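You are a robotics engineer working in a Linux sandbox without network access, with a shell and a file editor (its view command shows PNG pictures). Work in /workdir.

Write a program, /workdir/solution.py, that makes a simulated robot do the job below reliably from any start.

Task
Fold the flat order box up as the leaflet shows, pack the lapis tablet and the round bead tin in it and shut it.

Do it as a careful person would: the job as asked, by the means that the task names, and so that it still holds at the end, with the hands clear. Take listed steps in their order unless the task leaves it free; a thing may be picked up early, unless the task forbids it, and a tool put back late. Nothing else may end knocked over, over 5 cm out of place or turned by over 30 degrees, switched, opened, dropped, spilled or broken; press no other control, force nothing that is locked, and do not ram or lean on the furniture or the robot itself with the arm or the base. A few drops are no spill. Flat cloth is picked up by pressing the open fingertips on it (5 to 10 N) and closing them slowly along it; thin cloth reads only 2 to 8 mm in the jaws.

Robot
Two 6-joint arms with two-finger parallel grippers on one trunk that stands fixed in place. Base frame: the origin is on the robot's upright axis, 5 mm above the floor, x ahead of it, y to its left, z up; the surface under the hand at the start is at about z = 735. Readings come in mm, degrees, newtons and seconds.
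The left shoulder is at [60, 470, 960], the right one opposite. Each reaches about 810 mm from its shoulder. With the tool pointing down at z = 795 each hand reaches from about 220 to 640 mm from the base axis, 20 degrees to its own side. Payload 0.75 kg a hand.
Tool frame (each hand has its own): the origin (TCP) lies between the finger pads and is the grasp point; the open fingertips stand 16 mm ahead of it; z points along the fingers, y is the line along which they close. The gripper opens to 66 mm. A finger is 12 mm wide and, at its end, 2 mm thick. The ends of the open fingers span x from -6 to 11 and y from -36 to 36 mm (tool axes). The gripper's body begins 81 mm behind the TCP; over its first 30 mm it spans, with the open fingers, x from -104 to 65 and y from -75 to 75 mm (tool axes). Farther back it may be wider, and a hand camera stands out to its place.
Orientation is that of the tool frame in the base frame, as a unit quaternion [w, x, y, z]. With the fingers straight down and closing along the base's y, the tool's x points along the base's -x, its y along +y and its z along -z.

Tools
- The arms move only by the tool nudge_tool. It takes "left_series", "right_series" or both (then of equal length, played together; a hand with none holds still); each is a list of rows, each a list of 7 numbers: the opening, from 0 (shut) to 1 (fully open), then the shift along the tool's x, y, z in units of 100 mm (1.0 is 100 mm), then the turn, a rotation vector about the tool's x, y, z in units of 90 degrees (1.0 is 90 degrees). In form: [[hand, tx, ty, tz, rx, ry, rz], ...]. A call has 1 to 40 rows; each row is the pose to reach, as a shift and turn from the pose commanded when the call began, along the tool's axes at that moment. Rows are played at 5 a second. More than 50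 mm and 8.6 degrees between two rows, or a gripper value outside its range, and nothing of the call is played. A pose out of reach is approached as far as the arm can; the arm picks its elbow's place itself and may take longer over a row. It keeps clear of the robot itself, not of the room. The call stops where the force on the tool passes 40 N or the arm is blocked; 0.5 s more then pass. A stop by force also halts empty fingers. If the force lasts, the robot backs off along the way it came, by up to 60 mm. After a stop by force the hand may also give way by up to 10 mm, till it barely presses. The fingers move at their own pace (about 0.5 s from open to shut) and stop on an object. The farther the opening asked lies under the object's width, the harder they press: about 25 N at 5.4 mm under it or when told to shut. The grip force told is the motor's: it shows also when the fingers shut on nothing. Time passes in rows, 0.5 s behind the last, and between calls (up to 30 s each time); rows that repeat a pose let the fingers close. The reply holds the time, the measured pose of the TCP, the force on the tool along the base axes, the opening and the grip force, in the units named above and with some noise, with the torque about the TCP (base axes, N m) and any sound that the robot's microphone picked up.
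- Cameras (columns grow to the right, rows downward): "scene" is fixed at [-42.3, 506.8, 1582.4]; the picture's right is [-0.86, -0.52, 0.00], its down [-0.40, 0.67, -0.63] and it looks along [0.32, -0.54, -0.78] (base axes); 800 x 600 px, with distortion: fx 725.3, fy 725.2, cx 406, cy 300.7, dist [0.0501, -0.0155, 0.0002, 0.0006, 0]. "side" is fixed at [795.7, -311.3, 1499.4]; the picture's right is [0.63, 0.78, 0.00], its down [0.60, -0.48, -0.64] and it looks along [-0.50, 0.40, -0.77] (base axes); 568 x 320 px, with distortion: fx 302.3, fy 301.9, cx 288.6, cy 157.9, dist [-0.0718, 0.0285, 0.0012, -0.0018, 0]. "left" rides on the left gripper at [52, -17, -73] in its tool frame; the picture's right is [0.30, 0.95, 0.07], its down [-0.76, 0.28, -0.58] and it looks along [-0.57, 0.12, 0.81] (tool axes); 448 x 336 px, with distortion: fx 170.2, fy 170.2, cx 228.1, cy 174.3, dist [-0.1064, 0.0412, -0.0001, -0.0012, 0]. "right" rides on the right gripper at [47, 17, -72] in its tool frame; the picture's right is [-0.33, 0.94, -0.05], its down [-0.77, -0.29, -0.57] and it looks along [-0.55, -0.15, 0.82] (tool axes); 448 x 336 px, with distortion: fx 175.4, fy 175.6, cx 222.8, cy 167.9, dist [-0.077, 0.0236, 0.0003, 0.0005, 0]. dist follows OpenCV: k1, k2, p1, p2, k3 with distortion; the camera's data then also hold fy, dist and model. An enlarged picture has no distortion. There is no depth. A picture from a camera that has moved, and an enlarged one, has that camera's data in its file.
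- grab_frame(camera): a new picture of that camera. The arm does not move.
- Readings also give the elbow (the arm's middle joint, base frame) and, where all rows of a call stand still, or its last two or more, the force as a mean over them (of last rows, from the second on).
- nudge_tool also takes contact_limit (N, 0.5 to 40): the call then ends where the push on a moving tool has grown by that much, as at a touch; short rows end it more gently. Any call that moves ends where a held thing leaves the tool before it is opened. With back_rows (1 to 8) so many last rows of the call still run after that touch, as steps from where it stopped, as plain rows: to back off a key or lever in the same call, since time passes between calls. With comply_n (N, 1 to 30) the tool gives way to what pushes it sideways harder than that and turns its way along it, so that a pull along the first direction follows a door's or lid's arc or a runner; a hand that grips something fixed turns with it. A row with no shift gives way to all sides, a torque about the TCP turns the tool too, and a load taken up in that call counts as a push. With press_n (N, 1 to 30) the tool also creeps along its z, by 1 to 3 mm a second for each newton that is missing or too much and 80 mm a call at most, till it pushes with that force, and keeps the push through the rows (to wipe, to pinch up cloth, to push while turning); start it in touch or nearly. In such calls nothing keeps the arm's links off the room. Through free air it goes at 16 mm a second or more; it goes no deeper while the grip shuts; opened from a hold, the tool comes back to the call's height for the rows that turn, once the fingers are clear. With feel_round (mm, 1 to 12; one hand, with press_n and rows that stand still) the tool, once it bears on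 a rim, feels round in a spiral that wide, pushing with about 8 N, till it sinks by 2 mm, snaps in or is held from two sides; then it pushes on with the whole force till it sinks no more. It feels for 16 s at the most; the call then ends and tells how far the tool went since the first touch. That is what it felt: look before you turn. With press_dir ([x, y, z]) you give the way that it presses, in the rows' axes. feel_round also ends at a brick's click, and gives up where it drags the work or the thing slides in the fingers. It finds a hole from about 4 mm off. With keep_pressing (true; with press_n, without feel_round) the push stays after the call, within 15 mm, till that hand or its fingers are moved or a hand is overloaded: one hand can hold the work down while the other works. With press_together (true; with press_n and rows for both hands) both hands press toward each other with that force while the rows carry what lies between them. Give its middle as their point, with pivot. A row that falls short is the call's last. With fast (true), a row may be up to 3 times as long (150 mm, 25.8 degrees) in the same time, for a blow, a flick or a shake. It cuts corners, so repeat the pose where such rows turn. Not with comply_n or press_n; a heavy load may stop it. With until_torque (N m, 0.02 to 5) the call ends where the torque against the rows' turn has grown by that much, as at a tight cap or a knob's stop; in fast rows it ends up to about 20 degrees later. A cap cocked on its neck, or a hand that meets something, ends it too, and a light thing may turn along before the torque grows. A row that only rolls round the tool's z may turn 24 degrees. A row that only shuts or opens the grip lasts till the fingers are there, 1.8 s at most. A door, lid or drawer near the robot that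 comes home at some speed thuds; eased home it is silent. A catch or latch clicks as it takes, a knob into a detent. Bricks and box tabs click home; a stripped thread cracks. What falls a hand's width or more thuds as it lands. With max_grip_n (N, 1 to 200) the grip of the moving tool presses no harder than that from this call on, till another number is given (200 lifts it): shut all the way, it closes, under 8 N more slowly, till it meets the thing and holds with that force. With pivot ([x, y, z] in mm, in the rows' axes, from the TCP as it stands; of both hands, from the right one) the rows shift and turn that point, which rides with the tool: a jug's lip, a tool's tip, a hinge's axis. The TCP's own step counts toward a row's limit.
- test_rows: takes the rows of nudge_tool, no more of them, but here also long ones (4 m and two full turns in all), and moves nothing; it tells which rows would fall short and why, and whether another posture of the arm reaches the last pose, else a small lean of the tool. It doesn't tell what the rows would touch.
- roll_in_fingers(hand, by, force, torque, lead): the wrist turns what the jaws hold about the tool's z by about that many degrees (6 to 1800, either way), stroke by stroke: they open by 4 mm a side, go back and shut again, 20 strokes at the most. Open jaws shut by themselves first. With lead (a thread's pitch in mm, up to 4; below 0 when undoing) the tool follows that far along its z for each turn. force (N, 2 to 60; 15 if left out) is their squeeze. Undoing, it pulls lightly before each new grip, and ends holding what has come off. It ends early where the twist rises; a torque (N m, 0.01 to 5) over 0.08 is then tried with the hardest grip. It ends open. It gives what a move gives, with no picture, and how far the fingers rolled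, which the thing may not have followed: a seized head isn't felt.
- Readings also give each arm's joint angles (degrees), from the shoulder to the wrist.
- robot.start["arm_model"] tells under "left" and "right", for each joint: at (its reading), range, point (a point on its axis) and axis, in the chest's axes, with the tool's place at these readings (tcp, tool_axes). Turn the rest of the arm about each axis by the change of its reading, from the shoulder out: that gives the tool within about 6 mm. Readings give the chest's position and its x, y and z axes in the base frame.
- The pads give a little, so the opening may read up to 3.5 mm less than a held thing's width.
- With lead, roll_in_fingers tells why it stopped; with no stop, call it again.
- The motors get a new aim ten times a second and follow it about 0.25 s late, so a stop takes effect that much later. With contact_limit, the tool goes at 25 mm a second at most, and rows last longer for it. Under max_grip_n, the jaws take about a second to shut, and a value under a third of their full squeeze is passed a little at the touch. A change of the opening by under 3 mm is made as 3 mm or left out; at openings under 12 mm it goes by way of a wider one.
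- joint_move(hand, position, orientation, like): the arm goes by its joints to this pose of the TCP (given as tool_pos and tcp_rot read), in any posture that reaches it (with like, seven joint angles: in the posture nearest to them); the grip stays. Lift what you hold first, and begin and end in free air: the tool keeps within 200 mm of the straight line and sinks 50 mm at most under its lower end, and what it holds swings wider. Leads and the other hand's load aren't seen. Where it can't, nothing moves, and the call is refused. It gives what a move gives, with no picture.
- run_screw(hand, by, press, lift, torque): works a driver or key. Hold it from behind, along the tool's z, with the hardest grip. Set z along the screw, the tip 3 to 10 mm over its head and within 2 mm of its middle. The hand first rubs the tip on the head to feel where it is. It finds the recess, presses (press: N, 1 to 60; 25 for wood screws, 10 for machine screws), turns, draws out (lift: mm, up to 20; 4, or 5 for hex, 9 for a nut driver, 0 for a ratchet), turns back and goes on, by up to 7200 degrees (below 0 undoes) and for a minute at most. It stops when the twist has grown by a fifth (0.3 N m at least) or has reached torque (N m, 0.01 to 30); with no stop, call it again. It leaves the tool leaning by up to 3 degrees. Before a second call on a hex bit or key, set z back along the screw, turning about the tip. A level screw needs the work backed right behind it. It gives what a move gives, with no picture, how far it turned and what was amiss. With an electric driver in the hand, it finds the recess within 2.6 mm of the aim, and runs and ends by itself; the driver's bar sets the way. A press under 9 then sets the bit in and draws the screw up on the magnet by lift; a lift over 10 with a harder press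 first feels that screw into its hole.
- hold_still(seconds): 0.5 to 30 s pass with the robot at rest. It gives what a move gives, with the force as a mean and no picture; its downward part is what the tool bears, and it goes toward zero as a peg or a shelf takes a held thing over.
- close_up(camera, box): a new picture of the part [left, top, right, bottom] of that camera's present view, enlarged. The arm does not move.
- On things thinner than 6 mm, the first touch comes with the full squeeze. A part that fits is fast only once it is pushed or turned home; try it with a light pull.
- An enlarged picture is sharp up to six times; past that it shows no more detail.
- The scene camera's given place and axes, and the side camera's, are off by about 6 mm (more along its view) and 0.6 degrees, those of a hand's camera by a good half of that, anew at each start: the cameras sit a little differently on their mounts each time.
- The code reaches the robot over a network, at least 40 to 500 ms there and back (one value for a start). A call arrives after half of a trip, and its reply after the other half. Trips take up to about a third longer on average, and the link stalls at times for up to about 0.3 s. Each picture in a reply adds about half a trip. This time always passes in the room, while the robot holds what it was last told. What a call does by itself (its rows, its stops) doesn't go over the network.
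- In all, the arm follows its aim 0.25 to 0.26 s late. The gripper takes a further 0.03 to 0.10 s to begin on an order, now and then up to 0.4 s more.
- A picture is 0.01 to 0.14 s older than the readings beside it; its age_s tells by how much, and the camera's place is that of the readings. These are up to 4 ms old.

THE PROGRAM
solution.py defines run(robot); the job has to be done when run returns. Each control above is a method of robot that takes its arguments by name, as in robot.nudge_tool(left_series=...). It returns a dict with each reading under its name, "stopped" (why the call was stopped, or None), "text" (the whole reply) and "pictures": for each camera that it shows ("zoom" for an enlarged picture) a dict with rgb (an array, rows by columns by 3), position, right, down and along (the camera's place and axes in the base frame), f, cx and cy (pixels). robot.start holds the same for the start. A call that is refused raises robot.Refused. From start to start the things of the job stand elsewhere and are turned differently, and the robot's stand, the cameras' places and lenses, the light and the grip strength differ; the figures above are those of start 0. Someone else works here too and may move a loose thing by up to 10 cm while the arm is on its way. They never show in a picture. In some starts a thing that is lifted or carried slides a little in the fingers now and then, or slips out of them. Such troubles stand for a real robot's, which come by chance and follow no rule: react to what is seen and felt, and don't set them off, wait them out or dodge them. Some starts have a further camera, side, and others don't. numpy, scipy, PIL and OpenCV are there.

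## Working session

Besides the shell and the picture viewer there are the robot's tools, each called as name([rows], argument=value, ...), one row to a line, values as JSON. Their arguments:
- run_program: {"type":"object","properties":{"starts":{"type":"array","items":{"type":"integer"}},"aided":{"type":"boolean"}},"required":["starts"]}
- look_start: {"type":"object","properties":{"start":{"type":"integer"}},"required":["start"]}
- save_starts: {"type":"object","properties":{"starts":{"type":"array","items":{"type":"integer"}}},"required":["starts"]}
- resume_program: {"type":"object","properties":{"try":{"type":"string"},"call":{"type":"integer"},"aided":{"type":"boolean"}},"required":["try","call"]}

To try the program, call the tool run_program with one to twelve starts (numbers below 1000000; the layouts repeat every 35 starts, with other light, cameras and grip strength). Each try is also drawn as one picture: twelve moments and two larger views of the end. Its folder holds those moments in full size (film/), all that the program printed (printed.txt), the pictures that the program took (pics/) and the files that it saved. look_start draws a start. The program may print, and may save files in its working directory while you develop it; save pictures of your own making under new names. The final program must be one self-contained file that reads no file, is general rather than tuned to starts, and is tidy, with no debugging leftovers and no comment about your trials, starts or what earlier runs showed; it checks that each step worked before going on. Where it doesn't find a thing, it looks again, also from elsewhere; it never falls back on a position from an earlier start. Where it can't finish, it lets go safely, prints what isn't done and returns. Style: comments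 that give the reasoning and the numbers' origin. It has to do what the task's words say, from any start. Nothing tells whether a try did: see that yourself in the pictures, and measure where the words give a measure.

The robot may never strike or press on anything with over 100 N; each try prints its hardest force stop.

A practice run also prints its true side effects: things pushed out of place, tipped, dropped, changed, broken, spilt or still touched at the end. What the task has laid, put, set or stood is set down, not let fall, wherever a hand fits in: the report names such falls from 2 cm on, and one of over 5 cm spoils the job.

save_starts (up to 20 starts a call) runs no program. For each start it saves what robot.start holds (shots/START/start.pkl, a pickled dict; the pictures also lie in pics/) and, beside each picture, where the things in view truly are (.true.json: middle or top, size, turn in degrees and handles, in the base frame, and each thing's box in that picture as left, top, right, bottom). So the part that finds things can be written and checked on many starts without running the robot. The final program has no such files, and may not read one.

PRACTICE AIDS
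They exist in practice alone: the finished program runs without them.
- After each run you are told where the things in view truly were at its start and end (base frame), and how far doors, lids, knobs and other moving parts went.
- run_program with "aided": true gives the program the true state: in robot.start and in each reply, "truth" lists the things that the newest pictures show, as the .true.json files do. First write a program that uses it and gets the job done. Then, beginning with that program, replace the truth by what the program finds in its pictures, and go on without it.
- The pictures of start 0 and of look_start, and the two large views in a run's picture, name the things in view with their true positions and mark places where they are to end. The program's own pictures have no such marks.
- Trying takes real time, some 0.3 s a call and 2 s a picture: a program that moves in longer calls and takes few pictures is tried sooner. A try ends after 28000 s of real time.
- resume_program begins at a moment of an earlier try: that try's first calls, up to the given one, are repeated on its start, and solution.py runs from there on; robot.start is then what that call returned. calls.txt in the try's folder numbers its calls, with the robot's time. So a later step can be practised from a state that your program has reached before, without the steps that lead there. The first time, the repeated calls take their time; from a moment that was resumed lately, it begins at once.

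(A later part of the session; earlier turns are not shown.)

```bash
cd /workdir && cat src/10_geometry.py src/15_hand.py src/20_arm.py
```

```text
from collections import namedtuple

import cv2
import numpy as np
from numpy.linalg import inv, norm
from scipy.optimize import least_squares
from scipy.spatial.transform import Rotation


class Trouble(Exception):
    """A step could not be brought off."""


# ---------------------------------------------------------------- geometry

X, Y, Z = np.eye(3)


def unit(v):
    v = np.asarray(v, float)
    return v / norm(v)


def sin(deg):
    return np.sin(np.radians(deg))


def cos(deg):
    return np.cos(np.radians(deg))


def rx(a):
    return np.array([[1, 0, 0], [0, cos(a), -sin(a)], [0, sin(a), cos(a)]])


def ry(a):
    return np.array([[cos(a), 0, sin(a)], [0, 1, 0], [-sin(a), 0, cos(a)]])


def rz(a):
    return np.array([[cos(a), -sin(a), 0], [sin(a), cos(a), 0], [0, 0, 1]])


def about(axis, deg):
    return Rotation.from_rotvec(unit(axis) * deg, degrees=True).as_matrix()


def heading(v):
    return np.degrees(np.arctan2(v[1], v[0]))


def wrap(deg):
    return (deg + 180) % 360 - 180


def pose(place=(0, 0, 0), axes=np.eye(3)):
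    T = np.eye(4)
    T[:3, :3], T[:3, 3] = axes, place
    return T


def apply(T, points):
    return np.asarray(points, float) @ T[:3, :3].T + T[:3, 3]


def small(v):
    """The pose of a shift (mm) and a rotation vector (degrees)."""
    return pose(v[:3], cv2.Rodrigues(np.radians(np.asarray(v[3:6], float)))[0])


def between(A, B):
    """The shift and turn that lead from pose A to pose B, in A's axes."""
    D = inv(A) @ B
    return np.r_[D[:3, 3], Rotation.from_matrix(D[:3, :3]).as_rotvec(degrees=True)]


def aim(along, closing):
    """Tool axes with the fingers pointing `along`, closing as nearly along `closing` as can be."""
    z = unit(along)
    y = unit(closing - z * np.dot(z, closing))
    return np.column_stack([np.cross(y, z), y, z])


def block(x, y, z, step=8):
    """Points on the faces of a box that spans these three ranges."""
    grids = [np.linspace(*r, int(abs(r[1] - r[0]) / step) + 2) for r in (x, y, z)]
    points = np.stack(np.meshgrid(*grids, indexing="ij"), -1)
    inner = np.zeros(points.shape[:3], bool)
    inner[1:-1, 1:-1, 1:-1] = True
    return points[~inner]


# A finger is a wedge, 10 by 1.5 mm at its tip. Per mm back from there, its half width, its
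# thickness and the gap at its inner face grow by this much (measured in pictures of it).
FINGER_WIDENS, FINGER_THICKENS, FINGER_GAP = .34, .3, .08


def on_finger(side, opening, across, through, back):
    """A finger's point, `across` its width (-1 to 1) and `through` its thickness (0 to 1)."""
    grown = np.minimum(back, 65)
    y = opening / 2 + FINGER_GAP * grown + through * (1.5 + FINGER_THICKENS * grown)
    return np.stack([across * (5 + FINGER_WIDENS * grown), side * y, -back], -1)


def finger(side, opening):
    across, through, back = block((-1, 1), (0, 1), (0, 5.5), .5).T
    return on_finger(side, opening, across, through, 16 * back)


def hand_parts(opening, side):
    """The convex parts of a hand as points, from the fingertips (measured in pictures of it)."""
    return [finger(1, opening), finger(-1, opening),
            block((-33, 33), (-77, 77), (-104, -88)),                       # rail
            block((-38, 20), (-35, 35), (-145, -104)),                      # motor
            block((-24, 24), (-26, 26), (-216, -145)),                      # wrist
            block((-110, -55), (-28, 28), (-150, -112)),                    # housing on the back
            block((-55, -38), (-15, 15), (-150, -125)),                     # and its bracket
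            block((20, 66), (-17 * side - 10, -17 * side + 10), (-112, -88))]  # hand camera


# ---------------------------------------------------------------- the arms

TIP = pose([0, 0, 16])      # every pose in this program is that of the fingertips, not the TCP
OPEN = 66.0
# Link lengths, from the joint points in arm_model: the upper arm is cranked 60 by 300.
UPPER, CRANK = np.hypot(60, 300), np.degrees(np.arctan2(60, 300))
FOREARM, HAND = 300.0, 216.0
TOOL_AT_ZERO = np.array([[0, 0, 1.], [0, 1, 0], [-1, 0, 0]])
# A joint rests off its command by SAG degrees per N m of weight, give or take the PLAY that
# friction holds it in (measured as reading minus command; the rest is learnt while moving).
SAG = np.array([.26, .175, .11, .55, .43, 1.6])
PLAY = np.array([.21, .6, .48, .2, .27, .25])
PLAY_PER_NM = np.array([0, .07, 0, 0, 0, 0])

# A point of a path: the fingertips' pose, the opening (None keeps it) and a force to bear on with.
Step = namedtuple("Step", "pose grip push", defaults=(None, np.zeros(3)))


class Arm:
    """One arm's kinematics, with the errors between command, reading and true pose."""

    def __init__(self, name, start):
        model = start["arm_model"][name]
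        self.name = name
        self.side = 1 if name == "left" else -1
        self.shoulder = np.add(model["point"][1], [0, 0, start["chest position"][2]])
        self.limits = np.delete(model["range"], 2, 0)
        self.offset = np.zeros(6)       # true joint angle minus reading
        self.flex = np.zeros(6)         # more of that, per N m of weight
        self.mount = np.eye(4)          # the hand camera, seen from the fingertips
        self.way = np.zeros(6)          # which way each joint last turned, -1 to 1
        self.learnt = np.zeros((2, 6))  # what SAG and PLAY miss, turning down and turning up
        self.update(start)
        self.command = self.read
        self.sent = self.q
        self.goal = self.tip
        self.grip = self.width
        self.push = np.zeros(3)
        self.free = True

    def update(self, reply):
        w, *xyz = reply[self.name + "_tcp_rot"]
        axes = Rotation.from_quat([*xyz, w]).as_matrix()
        self.read = pose(reply[self.name + "_tool_pos"], axes) @ TIP
        # The pose is steadier than the angles told; these only pick the wrist's posture.
        told = np.delete(reply[self.name + "_joint angles"], 2)
        told[[0, 3, 5]] *= -self.side
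        self.q = self.solve(self.read, told)
        self.width = reply[self.name + "_grip_width"]
        self.force = np.array(reply[self.name + "_wrist_force"])

    def chain(self, q):
        """Fingertip pose, elbow, wrist and the six joint axes."""
        waist = rz(q[0])
        elbow = self.shoulder + waist @ ry(q[1] + CRANK) @ Z * UPPER
        fore = waist @ ry(q[1] + q[2] - 90) @ rx(q[3])
        wrist = elbow + fore[:, 0] * FOREARM
        hand = fore @ ry(q[4]) @ rx(q[5])
        axes = np.array([Z, waist[:, 1], waist[:, 1], fore[:, 0], fore[:, 1], hand[:, 0]])
        return pose(wrist + hand[:, 0] * HAND, hand @ TOOL_AT_ZERO), elbow, wrist, axes

    def forward(self, q):
        return self.chain(q)[0]

    def solve(self, T, like=None):
        """Joint angles for a pose; out of reach, those of the stretched arm."""
        w = T[:3, 3] - HAND * T[:3, 2] - self.shoulder
        d = np.clip(norm(w), 50, UPPER + FOREARM - .01)
        q0 = heading(w)
        q1 = heading([w[2], norm(w[:2])]) - CRANK - np.degrees(
            np.arccos((UPPER ** 2 + d * d - FOREARM ** 2) / (2 * UPPER * d)))
        q2 = CRANK + np.degrees(np.arccos((d * d - UPPER ** 2 - FOREARM ** 2) / (2 * UPPER * FOREARM)))
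        W = (rz(q0) @ ry(q1 + q2 - 90)).T @ T[:3, :3] @ TOOL_AT_ZERO.T
        q = np.array([q0, q1, q2, heading([-W[2, 0], W[1, 0]]),
                      np.degrees(np.arccos(np.clip(W[0, 0], -1, 1))), heading([W[0, 2], W[0, 1]])])
        flipped = wrap(q * [1, 1, 1, 1, -1, 1] + [0, 0, 0, 180, 0, 180])
        if like is not None and abs(flipped - like).sum() < abs(q - like).sum():
            return flipped
        return q

    def slack(self, q):
        """Degrees left to the nearest joint limit, or to an elbow too straight to steer."""
        return min((q - self.limits[:, 0]).min(), (self.limits[:, 1] - q).min(), q[2] - CRANK - 10)

    def weight(self, q):
        """Torque of the links' weight on each joint, N m (rough masses: only its shape matters)."""
        T, elbow, wrist, axes = self.chain(q)
        places = np.array([self.shoulder, self.shoulder, elbow, wrist, wrist, wrist])
        torque = np.zeros(6)
        for kg, centre, borne_by in ((.8, .3 * self.shoulder + .7 * elbow, 2), (.75, (elbow + wrist) / 2, 3),
                                     (.9, apply(T, [-12, 0, -136]), 6)):
            lever = (centre - places) / 1000
            torque[:borne_by] += (9.81 * kg * (lever[:, 0] * axes[:, 1] - lever[:, 1] * axes[:, 0]))[:borne_by]
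        return torque

    def torque(self, q, force):
        """Joint torques, N m, that make the fingertips bear on with this force."""
        T, elbow, wrist, axes = self.chain(q)
        places = np.array([self.shoulder, self.shoulder, elbow, wrist, wrist, wrist])
        return (np.cross(T[:3, 3] - places, force) * axes).sum(1) / 1000

    def true_pose(self, q):
        return self.forward(q + self.offset + self.flex * self.weight(q))

    @property
    def tip(self):
        return self.true_pose(self.q)

    def reading_for(self, T, like=None):
        q = self.solve(T, like)
        return q - self.offset - self.flex * self.weight(q)

    def lag(self, q, way):
        """Reading minus command for joints that came to rest turning that way."""
        load = self.weight(q)
        learnt = (self.learnt[0] * (1 - way) + self.learnt[1] * (1 + way)) / 2
        return SAG * load - way * (PLAY + PLAY_PER_NM * abs(load)) + learnt

    def learn(self, rate):
        miss = np.clip(self.q - self.sent - self.lag(self.q, self.way), -.6, .6)
        self.learnt[0] += rate * miss * (self.way < -.9)
        self.learnt[1] += rate * miss * (self.way > .9)
        self.learnt = np.clip(self.learnt, -1.5, 1.5)


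class Arms:
    """Moves both arms through true fingertip poses, ahead of their sag and friction."""

    def __init__(self, robot):
        self.robot = robot
        self.left, self.right = self.both = Arm("left", robot.start), Arm("right", robot.start)
        self.reply = robot.start

    def call(self, tool, **arguments):
        self.reply = getattr(self.robot, tool)(**arguments)
        for arm in self.both:
            arm.update(self.reply)
        return self.reply

    def swing(self, arm, T):
        """Go by the joints, through free air. This also tells us the command anew."""
        q = arm.reading_for(T)
        way = np.sign(q - arm.q)
        sent = q - arm.lag(q, way)
        tcp = arm.forward(sent) @ inv(TIP)
        like = np.insert(sent, 2, 0)
        like[[0, 4, 6]] *= -arm.side
        self.call("joint_move", hand=arm.name, position=tcp[:3, 3].tolist(), like=like.tolist(),
                  orientation=np.roll(Rotation.from_matrix(tcp[:3, :3]).as_quat(), 1).tolist())
        arm.way, arm.sent, arm.command, arm.goal = way, sent, tcp @ TIP, T

    def move(self, paths, speed=120, free=True, rest=0, **options):
        """Follow {arm: [Step or pose, ...]} at `speed` mm/s; lists of equal length go in step.
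        `free` says that the hands end in the air, so the joints' lag can be learnt from them."""
        legs = {arm: [p if isinstance(p, Step) else Step(p) for p in (path if isinstance(path, list) else [path])]
                for arm, path in paths.items()}
        rows = {arm: [] for arm in legs}
        state = {arm: (Step(arm.goal, arm.grip, arm.push), arm.way,
                       arm.q if arm.free else arm.reading_for(arm.goal, arm.q)) for arm in legs}
        for k in range(max(map(len, legs.values()))):
            ends = {arm: leg[min(k, len(leg) - 1)] for arm, leg in legs.items()}
            spans = {arm: between(state[arm][0].pose, ends[arm].pose) for arm in legs}
            # Five rows a second. A degree of turn counts as 4 mm, what it moves the wrist by,
            # and a newton as 1 mm, what the arm gives under it.
            length = max(max(norm(s[:3]), 4 * norm(s[3:]), norm(ends[arm].push - state[arm][0].push))
                         for arm, s in spans.items())
            count = int(length * 5 / speed + .9) or 1
            for arm, end in ends.items():
                begin, way, q = state[arm]
                end = end._replace(grip=begin.grip) if end.grip is None else end
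                for t in np.arange(1, count + 1) / count:
                    before, q = q, arm.reading_for(begin.pose @ small(spans[arm] * t), q)
                    if arm.slack(q) < 2:
                        raise Trouble(f"the {arm.name} arm cannot reach {q.round()}")
                    way = np.clip(way + (q - before) / .04, -1, 1)
                    push = begin.push + (end.push - begin.push) * t
                    extra = SAG * arm.torque(q, push) if push.any() else 0
                    if end.push.any():
                        way = way * np.minimum(1, abs(q - before) / .02)   # at rest, friction needs no help
                    rows[arm].append((q - arm.lag(q, way) + extra, begin.grip + (end.grip - begin.grip) * t))
                state[arm] = end, way, q
        for arm in legs:
            rows[arm] += rows[arm][-1:] * rest
            (arm.goal, arm.grip, arm.push), arm.way, _ = state[arm]
            arm.free = free
        done = self.play(rows, options)
        if done and free:
            for arm in legs:
                arm.learn(.5)
        return done

    def play(self, rows, options):
        """Send joint-space rows as nudges, halving any that pass 50 mm or 8.6 degrees."""
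        arms = list(rows)
        todo = [[(arm.forward(q), grip) for arm, (q, grip) in zip(arms, row)] for row in zip(*rows.values())]
        while todo:
            series, last = [], [arm.command for arm in arms]
            while todo and len(series) < 40:
                steps = [between(A, B) for A, (B, _) in zip(last, todo[0])]
                if any(norm(s[:3]) > 49 or norm(s[3:]) > 8.3 for s in steps):
                    todo.insert(0, [(A @ small(s / 2), g) for A, s, (_, g) in zip(last, steps, todo[0])])
                    continue
                series.append(todo.pop(0))
                last = [T for T, _ in series[-1]]
                if any(norm(between(arm.command, T)[3:]) > 120 for arm, T in zip(arms, last)):
                    break
            scale = np.repeat([100., 90.], 3)
            reply = self.call("nudge_tool", **options, **{
                arm.name + "_series": [[row[i][1] / OPEN, *(between(arm.command, row[i][0]) / scale).tolist()]
                                       for row in series] for i, arm in enumerate(arms)})
            for arm, T in zip(arms, last):
                arm.command, arm.sent = T, arm.solve(T, arm.q)
            if "short by" in reply["text"]:
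                raise Trouble("a row fell short")
            if reply["stopped"]:
                for arm in self.both:
                    arm.sent = arm.q - arm.lag(arm.q, 0 * arm.way)
                    arm.command, arm.goal, arm.push = arm.forward(arm.sent), arm.tip, np.zeros(3)
                return False
        return True

    def settle(self, arm, within=1.0):
        """Repeat the goal until the fingertips read that near to it."""
        for _ in range(4):
            if norm(between(arm.tip, arm.goal)[:3]) < within:
                break
            self.move({arm: arm.goal})
```

```bash
cd /workdir && cat src/30_box.py src/35_vision.py src/dev.py
```

```text
# ---------------------------------------------------------------- the box

# The blank as it lies flat, in mm from the middle of its floor, measured in pictures of it:
# y runs to the front wall, x to the far side, z up from the table.
CARD = 3.0
SIDE_X, EAR_Y, FRONT_Y, BACK_Y, WING_X = 81.5, 73.3, 76.5, -76.7, 77.0      # creases
WALL = 48.0
LID_Y, FLAP_Y = BACK_Y - WALL, -267.9
FRONT_END, BACK_END = 177.5, -307.0
EAR_IN, EAR_OUT = 84.5, 127.3
SIDES = {-1: "near", 1: "far"}

# `out` points from the crease at `hinge` out over the panel.
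Panel = namedtuple("Panel", "parent hinge out outline")


def mirrored(*half):
    return np.array(half + tuple((-x, y) for x, y in half[::-1]), np.float32)


def make_panels():
    panels = {
        "floor": Panel(None, 0 * Y, Y, mirrored((SIDE_X, BACK_Y), (SIDE_X, FRONT_Y))),
        "front wall": Panel("floor", FRONT_Y * Y, Y, mirrored((82.6, FRONT_Y), (82.6, 124.6))),
        "wall top": Panel("front wall", 124.6 * Y, Y, mirrored((78.3, 124.6), (78.3, 131.4))),
        "inner wall": Panel("wall top", 131.4 * Y, Y, mirrored(
            (78.3, 131.4), (75.5, FRONT_END), (62, FRONT_END), (60, 180.5), (29, 180.5), (27, FRONT_END))),
        "back wall": Panel("floor", BACK_Y * Y, -Y, mirrored((81.3, LID_Y), (81.3, BACK_Y))),
        "lid": Panel("back wall", LID_Y * Y, -Y, mirrored((77.3, FLAP_Y), (77.3, LID_Y))),
        "flap": Panel("lid", FLAP_Y * Y, -Y, mirrored((60.5, BACK_END), (72, FLAP_Y)))}
    for k, name in SIDES.items():
        def shape(*corners):
            return (np.array(corners) * [k, 1])[::k].astype(np.float32)

        panels[name + " side"] = Panel("floor", k * SIDE_X * X, k * X, shape(
            (SIDE_X, -EAR_Y), (129.3, -EAR_Y), (129.3, EAR_Y), (SIDE_X, EAR_Y)))
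        panels[name + " front ear"] = Panel(name + " side", EAR_Y * Y, Y, shape(
            (EAR_IN, EAR_Y), (EAR_OUT, EAR_Y), (EAR_OUT, 113.6), (117.3, 133), (EAR_IN, 133)))
        panels[name + " back ear"] = Panel(name + " side", -EAR_Y * Y, -Y, shape(
            (EAR_IN, -127.6), (117.5, -127.6), (EAR_OUT, -108), (EAR_OUT, -EAR_Y), (EAR_IN, -EAR_Y)))
        panels[name + " wing"] = Panel("lid", k * WING_X * X, k * X, shape(
            (WING_X, -260), (117, -245), (117, -174), (109, -158), (101, -146), (93, -137), (85, -132),
            (WING_X, -131)))
    return panels


PANELS = make_panels()


def rim(outline, step=4):
    """Points along an anticlockwise outline, clear of its corners, and its outward normals there."""
    points, normals = [], []
    for a, b in zip(outline, np.roll(outline, -1, 0)):
        length, along = norm(b - a), unit(b - a)
        for t in np.linspace(2.5, length - 2.5, int((length - 3) / step)):
            points.append([*a + along * t, CARD / 2])
            normals.append([along[1], -along[0], 0])
    return np.array(points), np.array(normals)


RIMS = {name: rim(panel.outline) for name, panel in PANELS.items()}


def creased(name, angle):
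    """How a fold of `angle` degrees moves a panel against its parent."""
    panel = PANELS[name]
    hinge = panel.hinge + CARD / 2 * Z
    turn = rx(angle * panel.out[1]) if panel.out[1] else ry(-angle * panel.out[0])
    return pose(hinge - turn @ hinge, turn)


class Box:
    """Where the box stands and how far each crease is folded."""

    def __init__(self, frame, angles=None):
        self.frame = frame
        self.angles = dict(angles or dict.fromkeys(PANELS, 0.0))

    def folded(self, changes):
        return Box(self.frame, {**self.angles, **changes})

    def moved(self, x, y, turn, z=0.0):
        return Box(self.frame @ pose([x, y, z], rz(turn)), self.angles)

    def places(self):
        """For each panel, the pose that takes its flat coordinates into the base frame."""
        places = {None: self.frame}
        for name, panel in PANELS.items():
            places[name] = places[panel.parent] @ creased(name, self.angles[name])
        del places[None]
        return places


# ---------------------------------------------------------------- pictures


class View:
    """A picture and the camera that took it."""

    def __init__(self, picture, arm=None):
        self.rgb = cv2.GaussianBlur(picture["rgb"].astype(np.float32), (0, 0), .7) + 8
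        self.focal = np.array([picture["f"], picture.get("fy", picture["f"])])
        self.centre = np.array([picture["cx"], picture["cy"]])
        self.dist = np.zeros(5) if picture.get("dist") is None else picture["dist"]
        self.size = np.array(self.rgb.shape[1::-1])
        axes = np.column_stack([picture["right"], picture["down"], picture["along"]])
        self.pose = pose(picture["position"], Rotation.from_matrix(axes).as_matrix())
        self.arm = arm
        if arm:
            self.q, self.opening, self.pose = arm.q, arm.width, arm.tip @ arm.mount

    def pixels(self, points, camera=None):
        p = apply(inv(self.pose if camera is None else camera), points)
        x, y = (np.clip(p[..., i] / np.maximum(p[..., 2], 1), -3, 3) for i in (0, 1))
        k1, k2, p1, p2, k3 = self.dist
        r2 = x * x + y * y
        bent = np.minimum(r2, 1.5 * norm(self.centre / self.focal) ** 2)   # the model holds in view only
        scale = 1 + bent * (k1 + bent * (k2 + bent * k3))
        return self.centre + self.focal * np.stack([x * scale + 2 * p1 * x * y + p2 * (r2 + 2 * x * x),
                                                    y * scale + 2 * p2 * x * y + p1 * (r2 + 2 * y * y)], -1)

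    def colours(self, pixels):
        """Red, green and blue at these pixels; outside the picture a neutral black."""
        found = cv2.remap(self.rgb, pixels.astype(np.float32).reshape(len(pixels), -1, 2), None,
                          cv2.INTER_LINEAR, borderValue=(1, 1, 1))
        return np.moveaxis(found.reshape(*pixels.shape[:-1], 3), -1, 0)

    def across(self, points, along, outward):
        """Pixels of points on edges that run `along`, and the picture's normals of these edges."""
        at = self.pixels(points)
        normals = (self.pixels(points + along) - at)[:, ::-1] * [1, -1]
        normals /= norm(normals, axis=1, keepdims=True) + 1e-9
        return at, normals * np.sign((normals * (self.pixels(points + outward) - at)).sum(1, keepdims=True))

    def find_edges(self, at, normals, reach, judge):
        """Search `reach` pixels along the normals for the sharpest step that `judge` accepts."""
        steps = np.arange(-reach - 3, reach + 3.1, .5)
        rgb = self.colours(at[:, None] + normals[:, None] * steps[:, None])
        slope = abs(rgb[:2, :, 5:-7] - rgb[:2, :, 7:-5]).sum(0)
        merit = slope * judge(rgb[:, :, :-12], rgb[:, :, 12:]) * (np.minimum(rgb[0, :, :-12], rgb[0, :, 12:]) > 8)
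        rows, best = np.arange(len(at)), merit.argmax(1).clip(1, slope.shape[1] - 2)
        before, peak, after = (slope[rows, best + i] for i in (-1, 0, 1))
        shift = steps[6:-6][best] + np.clip((after - before) / (4 * peak - 2 * before - 2 * after + 1e-6), -1, 1) / 2
        return at + normals * shift[:, None], merit[rows, best] > 14


def warmth(rgb):
    """Above zero for card and below it for the green mat; they differ by 0.3 or more in any light."""
    return np.log(rgb[0] / np.sqrt(rgb[1] * rgb[2]))


def card_on_mat(inside, outside):
    return (warmth(inside) > np.maximum(warmth(outside) + .2, .03)) & (outside[1] > 1.05 * outside[0])


def finger_on_anything(inside, outside):
    return (inside.max(0) < 110) & (outside[1] > 1.4 * inside[1])


def slab(name):
    outline = PANELS[name].outline
    return [np.column_stack([outline, np.full(len(outline), z)]) for z in (0, CARD)]


def paint(size, polygons):
    mask = np.zeros(size[::-1], np.uint8)
    for polygon in polygons:
        cv2.fillPoly(mask, [np.round(polygon * 16).astype(np.int32)], 1, shift=4)
    return mask


def box_mask(view, box):
    return paint(view.size, [view.pixels(apply(T, face)) for name, T in box.places().items() for face in slab(name)])


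def lookup(mask, pixels):
    at = np.clip(np.round(pixels).astype(int), 0, np.array(mask.shape[1::-1]) - 1)
    return mask[at[..., 1], at[..., 0]]


class Outline:
    """Edges found in a picture, and the points of a model that belong on them."""

    def __init__(self, view, places):
        self.view, self.places, self.points = view, places, {}
        self.found, self.normals = np.zeros((2, 0, 2))

    def search(self, name, points, at, normals, reach, judge):
        if len(points):
            found, good = self.view.find_edges(at, normals, reach, judge)
            self.points[name] = points[good]
            self.found, self.normals = np.vstack([self.found, found[good]]), np.vstack([self.normals, normals[good]])

    def misses(self, places=None, camera=None):
        """Pixels by which the model would miss the edges from these places or this camera."""
        places = places or self.places
        points = np.vstack([np.zeros((0, 3))] + [apply(places[name], p) for name, p in self.points.items()])
        return ((self.view.pixels(points, camera) - self.found) * self.normals).sum(1)


def box_outline(view, box, reach):
    """Where the box's edges stand against the mat."""
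    outline, mask = Outline(view, box.places()), box_mask(view, box)
    for name, T in outline.places.items():
        points, out = RIMS[name]
        sight = apply(inv(T), view.pose[:3, 3]) - points
        # Of a cut edge's two borders, the outline is the one between a seen and an unseen face.
        face = -np.sign((sight * out).sum(1) * sight[:, 2])[:, None] * Z
        points = points + face * CARD / 2
        at, normals = view.across(apply(T, points), np.cross(out, Z) @ T[:3, :3].T, (out + face) @ T[:3, :3].T)
        bare = lookup(mask, at + 3 * normals) + lookup(mask, at + 5 * normals) == 0
        bare &= ((at > 4) & (at < view.size - 5)).all(1)
        outline.search(name, points[bare], at[bare], normals[bare], reach, card_on_mat)
    return outline


def finger_outline(view, reach):
    """Where the ends of its own fingers show in a hand camera whose pose is told from them."""
    edges = []
    for side in (1, -1):
        flats = [0, -side, -FINGER_GAP], [0, side, FINGER_GAP + FINGER_THICKENS]
        for v, flat in enumerate(flats):
            edges += [(on_finger(side, view.opening, u, v, 0), X, flat, Z) for u in np.linspace(-.7, .7, 5)]
            for u in (1, -1):
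                edge = on_finger(side, view.opening, u, v, np.arange(3, 22, 2))
                edges += [(point, edge[1] - edge[0], flat, [u, 0, FINGER_WIDENS]) for point in edge]
    points, along, one, other = np.array(edges).transpose(1, 0, 2)
    sight = view.pose[:3, 3] - points
    bare = (sight * one).sum(1) * (sight * other).sum(1) < 0
    outline = Outline(view, {"hand": np.eye(4)})
    outline.search("hand", points[bare], *view.across(points[bare], along[bare], (one + other)[bare]),
                   reach, finger_on_anything)
    return outline


def fit_camera(view, outline_within, reaches=(16, 8, 4, 2), doubt=(20, 4)):
    """Move the view's camera, by about `doubt` mm and degrees at most, until an outline fits.
    Gives the number of edge points that agree and the covariance of the camera's pose."""
    first = view.pose
    shift = np.zeros(6)
    for reach in reaches:
        outline = outline_within(reach)
        fit = least_squares(lambda v: np.r_[outline.misses(camera=first @ small(v)), v / np.repeat(doubt, 3)],
                            shift, loss="cauchy", f_scale=reach / 4, max_nfev=25)
        shift, view.pose = fit.x, first @ small(fit.x)
    return (abs(fit.fun[:-6]) < .7).sum(), inv(fit.jac.T @ fit.jac + np.diag(np.repeat(doubt, 3) ** -2.))


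# The table as seen from above, in cells of 5 mm, over all that the arms can reach.
CELL, CORNER = 5, np.array([0, -800])
CELLS = np.stack(np.meshgrid(np.arange(0, 900, CELL), np.arange(0, 1500, CELL)), -1) + CORNER


def cell_of(points):
    return (np.asarray(points)[..., :2] - CORNER) / CELL


def from_above(view, height, cells=CELLS):
    return view.colours(view.pixels(np.dstack([cells, np.full(cells.shape[:2], height)])))


def find_box(view, height, angles=None):
    """The best place for the box's shape in a picture, with card inside it and mat around it,
    for either way round. Each comes with a score between 0 and 1."""
    rgb = from_above(view, height)
    card = ((warmth(rgb) > .05) & (rgb[0] > 110)).astype(np.float32)
    mat = ((rgb[1] > 1.09 * rgb[0]) & (rgb[1] > 55)).astype(np.float32)
    found = []
    for turn in range(-90, 270, 5):
        shape = Box(pose(axes=rz(turn)), angles)
        inside = paint((141, 141), [apply(T, slab(name)[0])[:, :2] / CELL + 70 for name, T in shape.places().items()])
        ring = cv2.dilate(inside, np.ones((9, 9))) - inside
        score = cv2.filter2D(card - mat, -1, inside / inside.sum(), borderType=cv2.BORDER_CONSTANT)
        score *= cv2.filter2D(mat, -1, ring / ring.sum(), borderType=cv2.BORDER_CONSTANT)
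        found.append((score.max(), Box(pose([*CELLS.reshape(-1, 2)[score.argmax()], height], rz(turn)), angles)))
    return [max(half, key=lambda scored: scored[0]) for half in (found[:36], found[36:])]


# ---------------------------------------------------------------- calibration

# A hand camera's pose as measured against the blank while it lay in its place number `lie`,
# or, with no `lie`, against its own fingers.
Sighting = namedtuple("Sighting", "arm q lie camera weight")

# How far each error may be expected to go: joint offsets, flex per N m, the camera's mount.
ERROR_SIZES = np.array([2, 2, 2, 2, 2, 2, .01, .08, .25, 1, 1, 1, 3, 3, 4, .5, .5, .5])
# What the errors leave unexplained at the fingertips, in mm and degrees.
ARM_SCATTER, FINGER_SCATTER = np.repeat([.6, .15], 3), np.repeat([.2, 1.], 3)


class Calibration:
    """Finds the errors of the arms' readings, with the flat blank as the target."""

    def __init__(self, arms, start):
        self.arms, self.sightings, self.lies = arms, [], []
        for arm in arms:
            arm.mount = inv(arm.read) @ View(start["pictures"][arm.name]).pose
        self.mounts = [arm.mount for arm in arms]
        self.errors = np.zeros((2, len(ERROR_SIZES)))

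    def add(self, view, target, covariance):
        """Note a fitted view of the blank in frame `target`, or of the fingers if that is None."""
        lever = inv(view.arm.mount)[:3, 3]
        to_camera = np.block([[np.eye(3), np.cross(np.eye(3), np.radians(lever))], [np.zeros((3, 3)), np.eye(3)]])
        scatter = to_camera * (FINGER_SCATTER if target is None else ARM_SCATTER)
        weight = inv(np.linalg.cholesky(covariance / 4 + scatter @ scatter.T))
        if target is None:
            self.sightings.append(Sighting(view.arm, view.q, None, view.pose, weight))
        else:
            self.sightings.append(Sighting(view.arm, view.q, len(self.lies) - 1, inv(target) @ view.pose, weight))

    def solve(self):
        """Set the arms' errors to fit all sightings; gives the blank's present frame."""
        def adopt(values):
            self.errors = values[:self.errors.size].reshape(2, -1)
            for arm, mount, errors in zip(self.arms, self.mounts, self.errors * ERROR_SIZES):
                arm.offset, arm.flex, arm.mount = errors[:6], errors[6:12], mount @ small(errors[12:])
            height, *lies = values[self.errors.size:]
            self.lies = [pose([x, y, height], rz(turn)) for x, y, turn in np.reshape(lies, (-1, 3))]

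        def misses(values):
            adopt(values)
            return np.concatenate([self.errors.ravel()] + [s.weight @ between(
                s.camera, s.arm.mount if s.lie is None else inv(self.lies[s.lie]) @ s.arm.true_pose(s.q) @ s.arm.mount)
                for s in self.sightings])

        first = np.r_[self.errors.ravel(), self.lies[-1][2, 3],
                      np.ravel([[*T[:2, 3], heading(T[:, 0])] for T in self.lies])]
        fit = least_squares(lambda change: misses(first + change), 0 * first, diff_step=None, loss="soft_l1",
                            f_scale=2, max_nfev=30, ftol=1e-4)
        self.misses = misses(first + fit.x)[self.errors.size:].reshape(-1, 6)
        return self.lies[-1]


import pickle
np.set_printoptions(precision=1,suppress=True,linewidth=220)
SHORT={'right side':'Rs','left side':'Ls','right front ear':'Rf','left front ear':'Lf','right back ear':'Rb','left back ear':'Lb','front wall':'F','wall top':'T','inner wall':'I','back wall':'Bk','lid':'Lid','right lid wing':'Rw','left lid wing':'Lw','lid flap':'Fl'}
class Spy:
    """dev wrapper: logs all calls"""
    def __init__(s,robot):
        s.r=robot; s.start=robot.start; s.Refused=robot.Refused; s.log=[]; s.n=0; s.T={n:{'now':0} for n in SHORT.values()}; s.seen=set(); s.eat('start',{},robot.start)
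    def eat(s,name,k,r):
        d={a:b for a,b in r.items() if a!='pictures'}; d['pics']={c:{a:b for a,b in p.items() if a!='rgb'} for c,p in r.get('pictures',{}).items()}
        d['call']=name; d['n']=s.n; s.log.append(d); s.t=r.get('time_s',getattr(s,'t',0))
        if r.get('truth'):
            s.seen=set()
            for t in r['truth']:
                n=t['name'].replace('flat order box','').strip() or 'B'; n=SHORT.get(n,n); s.T[n]=t; s.seen.add(n)
        odd=[l for l in r.get('text','').split('\n') if l and not l.startswith(('stops so','time_s','left_','right_','chest','left joints','right joints'))]
        if odd and name not in('grab_frame','close_up'): print('  #',s.n,name,r.get('stopped'),'|'.join(odd)[:300])
    def __getattr__(s,name):
        def f(**k):
            r=getattr(s.r,name)(**k); s.n+=1; s.eat(name,k,r); return r
        return f
    def save(s): pickle.dump(s.log,open('log.pkl','wb'))
    def state(s):
        if 'B' not in s.T: return ''
        b=s.T['B']; return f"B{[int(v) for v in b['centre']]} {wrap(b['yaw']-180):.0f} t{b.get('tilt',0):.0f} "+' '.join(f"{n}{s.T[n]['now']:.0f}" for n in SHORT.values() if n in s.seen and abs(s.T[n]['now'])>.6)
    def zoom(s,p,size=400,cam='scene'):
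        c=s.cams[cam]; q=np.asarray(p)-c['position']; z=q@c['along']; u=c['f']*q@c['right']/z+c['cx']; v=c['f']*q@c['down']/z+c['cy']; w=size/2*c['f']/z; H,W=c['shape']
        return s.close_up(camera=cam,box=[int(max(0,u-w)),int(max(0,v-w*.75)),int(min(W,u+w)),int(min(H,v+w*.75))])
    def frame(s,z):
        P=[];Q=[]
        for n,k,p in(('B','centre',(0,0)),('Rs','pivot',(-81.5,0)),('Ls','pivot',(81.5,0)),('F','pivot',(0,76.5)),('Bk','pivot',(0,-76.7)),('T','pivot',(0,124.6)),('Lid','pivot',(0,-124.7)),('Fl','pivot',(0,-267.9))):
            if n not in s.seen: continue
            if n=='T': p=(0,76.5+48.1*cos(s.T['F']['now']))
            if n=='Lid': p=(0,-76.7-48*cos(s.T['Bk']['now']))
            if n=='Fl': p=(0,-76.7-48*cos(s.T['Bk']['now'])-143.2*cos(s.T['Bk']['now']+s.T['Lid']['now']))
            P.append(complex(*p)); Q.append(complex(*s.T[n][k][:2]))
        P=np.array(P);Q=np.array(Q); w=((Q-Q.mean())*np.conj(P-P.mean())).sum(); w/=abs(w); c=Q.mean()-w*P.mean()
        return pose([c.real,c.imag,z],rz(np.degrees(np.angle(w))))
def cams_of(start): return {n:{**{k:v for k,v in c.items() if k!='rgb'},'shape':c['rgb'].shape[:2]} for n,c in start['pictures'].items()}

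import builtins
_out=open('out.txt','w')
def print(*a,**k): builtins.print(*a,**k,file=_out,flush=True)
```

```bash
cd /workdir && cat p1.py d.py c1.py mk.sh last.sh fake.py geo.py
```

```text
class Job:
    def __init__(s,robot):
        s.r=r=Spy(robot); s.A=Arms(r); s.L,s.R=L,R=s.A.both
        r.cams=cams_of(r.grab_frame(camera='scene')); r.cams.update(cams_of(r.grab_frame(camera='side')))
        R.offset=np.array([-0.29,-0.04,0.39,0.58,-0.81,.45]); L.offset=np.array([-0.79,2.49,-0.84,3.57,2.71,-1.5]); L.flex=np.array([0,-.09,-.43,-1.5,-1.25,0])
        L.goal,R.goal=L.tip,R.tip; s.look(); s.w=R
    def look(s):
        if not hasattr(s,'B') or type(s.r.r).__name__!='Fake': s.B=s.r.frame(734.3)
    def show(s,t,pic=0,at=(0,0,30),size=420):
        r=s.r
        if pic: r.zoom(apply(s.B,at),size,'side' if pic==2 else 'scene')
        B=r.frame(734.3); o=s.L if s.w is s.R else s.R
        print(r.n,t,between(s.B,B)[[0,1,5]],r.state().split(' ',4)[-1],'| tip',(inv(B)@s.w.tip)[:3,3],'w',s.w.width,'F',s.w.force.round(),o.force.round())
    def at(s,p,axes,w=None,finger=0,push=0):
        return Step(s.B@pose(p,axes)@pose([0,-finger*(w or 0)/2,0]),w,-push*Z)
    def go(s,arm,path,speed=60,**k):
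        s.w=arm; return s.A.move({arm:path},speed=speed,free=False,**k)
    def over(s,arm,step,h=110):
        top=s.B[2,3]+h
        if arm.tip[2,3]<top-15: s.A.move({arm:Step(pose([0,0,top-arm.goal[2,3]])@arm.goal)},speed=150)
        T=pose([0,0,max(0,top-step.pose[2,3])])@step.pose
        s.A.swing(arm,T); s.A.move({arm:[Step(T,step.grip),step]},speed=150); s.A.settle(arm); s.w=arm
    def park(s,arm):
        s.over(arm,Step(pose([330,arm.side*330,900],aim([0,-.3*arm.side,-1],arm.side*X)),None))
    def hold(s,arm,x,y,lean=40,f=25):
        ax=aim([0,-arm.side*sin(lean),-cos(lean)],arm.side*X); z=3+5*sin(lean)
        s.over(arm,s.at([x,y,z+8],ax,60)); s.go(arm,[s.at([x,y,z-1],ax),s.at([x,y,z-1],ax,push=f)],30); s.look()
    def drag(s,arm,G):
        ax=aim(-Z,arm.side*X); p=[0,-60,2]
        s.over(arm,s.at([0,-60,10],ax,66)); s.go(arm,[s.at(p,ax),s.at(p,ax,push=20)],30); s.show('pressed')
        s.B=G; s.go(arm,s.at(p,ax,push=20),40); s.show('dragged'); s.go(arm,s.at([0,-60,20],ax),40); s.show('up'); s.look()
    def side(s,k,err=0):
        R=s.R; down=aim(-Z,-X); y=-92
        def inner(x,z,w,push=0): return s.at([k*(x+err),y,z],down,w,k,push)
        def cu(): s.r.close_up(camera='right',box=[130,90,330,200]); s.r.grab_frame(camera='side')
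        s.over(R,inner(78,9,52)); s.go(R,[inner(78,3,52),inner(78,0,52,8)],25); s.show('ear down')
        s.go(R,inner(91,0,52,8),6); cu(); s.show('slid')
        s.go(R,inner(85.5,-1,42.8,8)._replace(grip=36),15,rest=3); cu(); s.show('pinched')
        if R.width<39: raise Trouble('no ear')
        s.look()
        s.go(R,[s.at([k*(81.5+3*cos(a)+1.5*sin(a)),y,1.5+3*sin(a)-1.5*cos(a)],ry(-k*a)@down,42.8,k)._replace(grip=36) for a in range(0,51,10)],90); s.show('tilted')
        s.go(R,[Step(R.goal@pose([0,-k*7,-2]),56),Step(R.goal@pose([0,-k*12,-30]),66)]); s.show('let go'); s.look()
        ax=aim([0,.2,-1],-X)
        def arc(a,r): return s.at([k*(81.5+r*cos(a)+2*sin(a)),-45,2.5+r*sin(a)-2*cos(a)*(a>90)],ax,66,-k)
        s.A.move({R:[s.at([k*133,-45,45],ax,66,-k),s.at([k*133,-45,6],ax,66,-k)]})
        s.go(R,[arc(a,42 if a<60 else 39) for a in range(10,141,10)],80); s.show('pushed'); s.A.call('hold_still',seconds=12); s.show('held')
        s.go(R,[arc(a,43) for a in range(130,69,-20)]+[s.at([k*100,-45,70],ax,66,-k)],100); s.show('side done'); s.look()
    def ear(s,arm,k,top):
        e=arm.side; ax=aim([0,-e*.4,-1],e*X)
        def fin(x,y,w,z=31): return s.at([k*(81.5-x),e*(73.3+y),z],ax,w,-k*e)
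        s.over(arm,fin(-18,40,0))
        path=[fin(40*sin(a)-2,40*cos(a)+3,40*sin(a)+10) for a in range(0,151,15)]
        s.go(arm,path); s.show('swept')
        s.go(arm,fin(top-1.5,-36,top),30,rest=2); s.show('pinched')
        s.go(arm,[fin(20,-36,32),fin(20,-36,32,70)]); s.show('ear done'); s.look()
    def front(s):
        L=s.L; ax=aim([0,-sin(15),-cos(15)],Y)
        def arc(a,r,z=0): return s.at([0,76.5+1.5+r*cos(a),.5+z+r*sin(a)],ax,0)
        s.over(L,arc(0,106,8)); s.go(L,[arc(0,106),arc(0,94)],20); s.r.close_up(camera='left',box=[170,100,290,190]); s.show('edge',1)
        for a in(5,10,20,35,50): s.go(L,arc(a,95),30); s.show('a%d'%a)
        s.go(L,arc(50,115)); s.show('let go',1)
def run(robot):
    j=Job(robot)
    try: steps(j,j.L,j.R)
    finally: j.r.save()
def steps(j,L,R):
    j.side(-1); j.side(1); j.show('',1)
    j.ear(R,-1,6); j.ear(R,1,6); j.park(L); j.hold(R,0,-40); j.ear(L,-1,15); j.ear(L,1,15); j.show('',1); j.front()
def run(robot):
    r=Spy(robot); A=Arms(r); L,R=A.both; C=Calibration(A.both,robot.start)
    cands=[]
    for n,p in robot.start['pictures'].items():
        for sc,b in find_box(View(p),738):
            if sc>.25:
                v=View(p); k,_=fit_camera(v,lambda reach:box_outline(v,b,reach)); cands.append((k,b))
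    box=max(cands,key=lambda c:c[0])[1]; C.lies.append(box.frame); D=[]
    def axes(arm,lean,tilt,yaw): return rz(yaw*arm.side)@ry(tilt)@aim([0,-arm.side*sin(lean),-cos(lean)],arm.side*X)
    def sight(arm,T,coarse):
        try: A.swing(arm,T)
        except robot.Refused as e: print('refused',e,arm.solve(T)); return
        v=View(r.grab_frame(camera=arm.name)['pictures'][arm.name],arm); P=v.pose; b=Box(C.lies[-1])
        k,cov=fit_camera(v,lambda reach:box_outline(v,b,reach),(24,16,8,4,2))
        print(r.n,arm.name,arm.q,k,between(P,v.pose),np.sqrt(np.diag(cov)))
        if k>80: C.add(v,b.frame,cov); C.solve() if coarse else 0
    try:
        for arm in A.both: A.move({arm:Step(pose([0,0,max(0,1000-arm.tip[2,3])])@arm.tip,66)})
        for p,a in(((380,330,980),(10,0,0)),((330,200,1000),(0,15,60)),((330,350,900),(30,-15,20))):
            for arm in A.both: sight(arm,pose(np.array(p)*[1,arm.side,1],axes(arm,*a)),1)
        B=C.lies[-1]; print('B',B[:3,3],heading(B[:,0]),r.state())
        for arm in A.both:
            e=arm.side
            for p,a in(((-80,110,60),(0,0,0)),((90,110,60),(10,0,0)),((0,30,80),(40,0,0)),((-60,100,100),(15,30,0)),((60,100,90),(10,-35,0)),((0,150,100),(0,0,90)),((0,200,150),(30,0,-30))):
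                sight(arm,B@pose(np.array(p)*[1,e,1],axes(arm,*a)),0)
                if a[0]==40:
                    for w in(20,66):
                        A.move({arm:Step(arm.goal,w)},rest=3)
                        pic=r.close_up(camera=arm.name,box=[130,80,330,230])['pictures']['zoom']; v=View(pic,arm); v.pose=P=C.mounts[arm is R]
                        k,cov=fit_camera(v,lambda reach:finger_outline(v,reach),(20,10,5,3),(4,.5)); print(' fingers',arm.width,k,between(P,v.pose),'tip in cam',inv(v.pose)[:3,3])
                        C.add(v,None,cov)
            A.swing(arm,pose([330,e*350,900],axes(arm,20,0,0)))
        B=C.solve(); r.grab_frame(camera='side'); F=r.frame(0); print('B',B[:3,3],heading(B[:,0]),'true',F[:2,3],r.T['B']['foot_top_z'],heading(F[:,0])); print(C.errors); print(abs(C.misses).max(1))
        pickle.dump(([(s.arm.name,)+s[1:] for s in C.sightings],C.mounts,B,[(a.offset,a.flex,a.mount) for a in A.both]),open('cal.pkl','wb'))
    finally: r.save()
cat src/[12]0*.py src/dev.py p1.py d.py > solution.py
#!/bin/bash
# last.sh [cols w count] : print last run and montage of zooms
d=$(ls -d runs/* | tail -1); echo $d; cat $d/out.txt | tail -${N:-0}; f=$(ls $d/pics/*${P:-zoom}.png 2>/dev/null | tail -${3:-12})
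if [ -n "$f" ]; then python3 mont.py tmp/m.jpg ${1:-3} ${2:-600} $f; else python3 -c "import cv2,numpy;cv2.imwrite('tmp/m.jpg',numpy.zeros((8,8)))"; fi
# dry run: a robot that just follows its commands
import sys,pickle,numpy as np,runpy
from scipy.spatial.transform import Rotation as Rot
class Fake:
    class Refused(Exception): pass
    def __init__(s,n):
        import json,glob
        s.start=pickle.load(open(f'shots/{n}/start.pkl','rb')); s.start['truth']=[t for f in glob.glob(f'shots/{n}/pics/*true.json') for t in json.load(open(f))['things']]
        s.r=dict(s.start,text=''); s.G=None
    def setp(s,h,T):
        s.r[h+'_tool_pos']=T[:3,3]; s.r[h+'_tcp_rot']=np.roll(Rot.from_matrix(T[:3,:3]).as_quat(),1)
        a=s.arms[h]; q=a.solve(T@s.G['TIP'],a.q)
        if abs(q[4])<7: print('near singular',h,q.round())
        a.q=q; j=np.insert(q,2,0); j[[0,4,6]]*=-a.side; s.r[h+'_joint angles']=j
    def getp(s,h): return s.G['pose'](s.r[h+'_tool_pos'],Rot.from_quat(np.roll(s.r[h+'_tcp_rot'],-1)).as_matrix())
    def joint_move(s,hand,position,orientation,like):
        a=s.arms[hand]; a.q=np.delete(like,2); a.q[[0,3,5]]*=-a.side
        s.setp(hand,s.G['pose'](position,Rot.from_quat(np.roll(orientation,-1)).as_matrix())); return s.r
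    def nudge_tool(s,**k):
        for h in('left','right'):
            T=s.getp(h)
            for row in k.get(h+'_series',[]): s.setp(h,T@s.G['small'](np.array(row[1:])*np.repeat([100,90],3))); s.r[h+'_grip_width']=row[0]*66
        return s.r
    def __getattr__(s,n): return lambda **k:s.r
if __name__=='__main__':
    G=runpy.run_path('solution.py'); f=Fake(int(sys.argv[1])); f.G=G; f.arms={h:G['Arm'](h,f.start) for h in('left','right')}; G['run'](f)
import json,glob,pickle,numpy as np,cv2
def truth(s):
    T={}
    for f in glob.glob(f'shots/{s}/pics/*.true.json'):
        for t in json.load(open(f))['things']: T[t['name'].replace('flat order box','B').strip()]=t
    return T
def frame(T):
    c=np.array(T['B']['centre'])
    P=np.array([T[n]['centre'] for n in ['B','B inner wall','B wall top','B front wall','B back wall','B lid','B lid flap'] if n in T])[:,:2]
    th=np.radians(T['B']['yaw']-180); th=(th+np.pi)%(2*np.pi)-np.pi
    if len(P)>3:
        d=np.linalg.svd(P-P.mean(0))[2][0]; d*=np.sign(d[1]); th=np.arctan2(d[1],d[0])-np.pi/2
    R=np.array([[np.cos(th),-np.sin(th),0],[np.sin(th),np.cos(th),0],[0,0,1]])
    return c,R,th
def proj(cam,P):
    d=P-np.array(cam['position']); z=d@np.array(cam['along']); x=d@np.array(cam['right'])/z; y=d@np.array(cam['down'])/z
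    k=cam.get('dist')
    if k is not None:
        r2=x*x+y*y; s=1+k[0]*r2+k[1]*r2*r2+k[4]*r2**3
        x,y=x*s+2*k[2]*x*y+k[3]*(r2+2*x*x),y*s+k[2]*(r2+2*y*y)+2*k[3]*x*y
    return np.stack([cam['f']*x+cam['cx'],cam.get('fy',cam['f'])*y+cam['cy']],-1)
if __name__=='__main__':
    acc={}
    for s in range(20):
        T=truth(s); c,R,th=frame(T)
        for n,t in T.items():
            if 'pivot' in t:
                acc.setdefault(n,[]).append(np.r_[(np.array(t['pivot'])-c)@R,(np.array(t['centre'])-c)@R,(np.array(t.get('handles',[c])[0])-c)@R,np.array(t['axis'])@R])
        print(s,np.round(np.degrees(th),1),'tab',np.round((np.array(T['lapis tablet']['centre'])-c)@R),'tin',np.round((np.array(T['round bead tin']['centre'])-c)@R))
    np.set_printoptions(precision=1,suppress=True,linewidth=200)
    for n,a in sorted(acc.items()): print(f'{n:20s}',np.mean(a,0))
    T=truth(0); c,R,th=frame(T)
```

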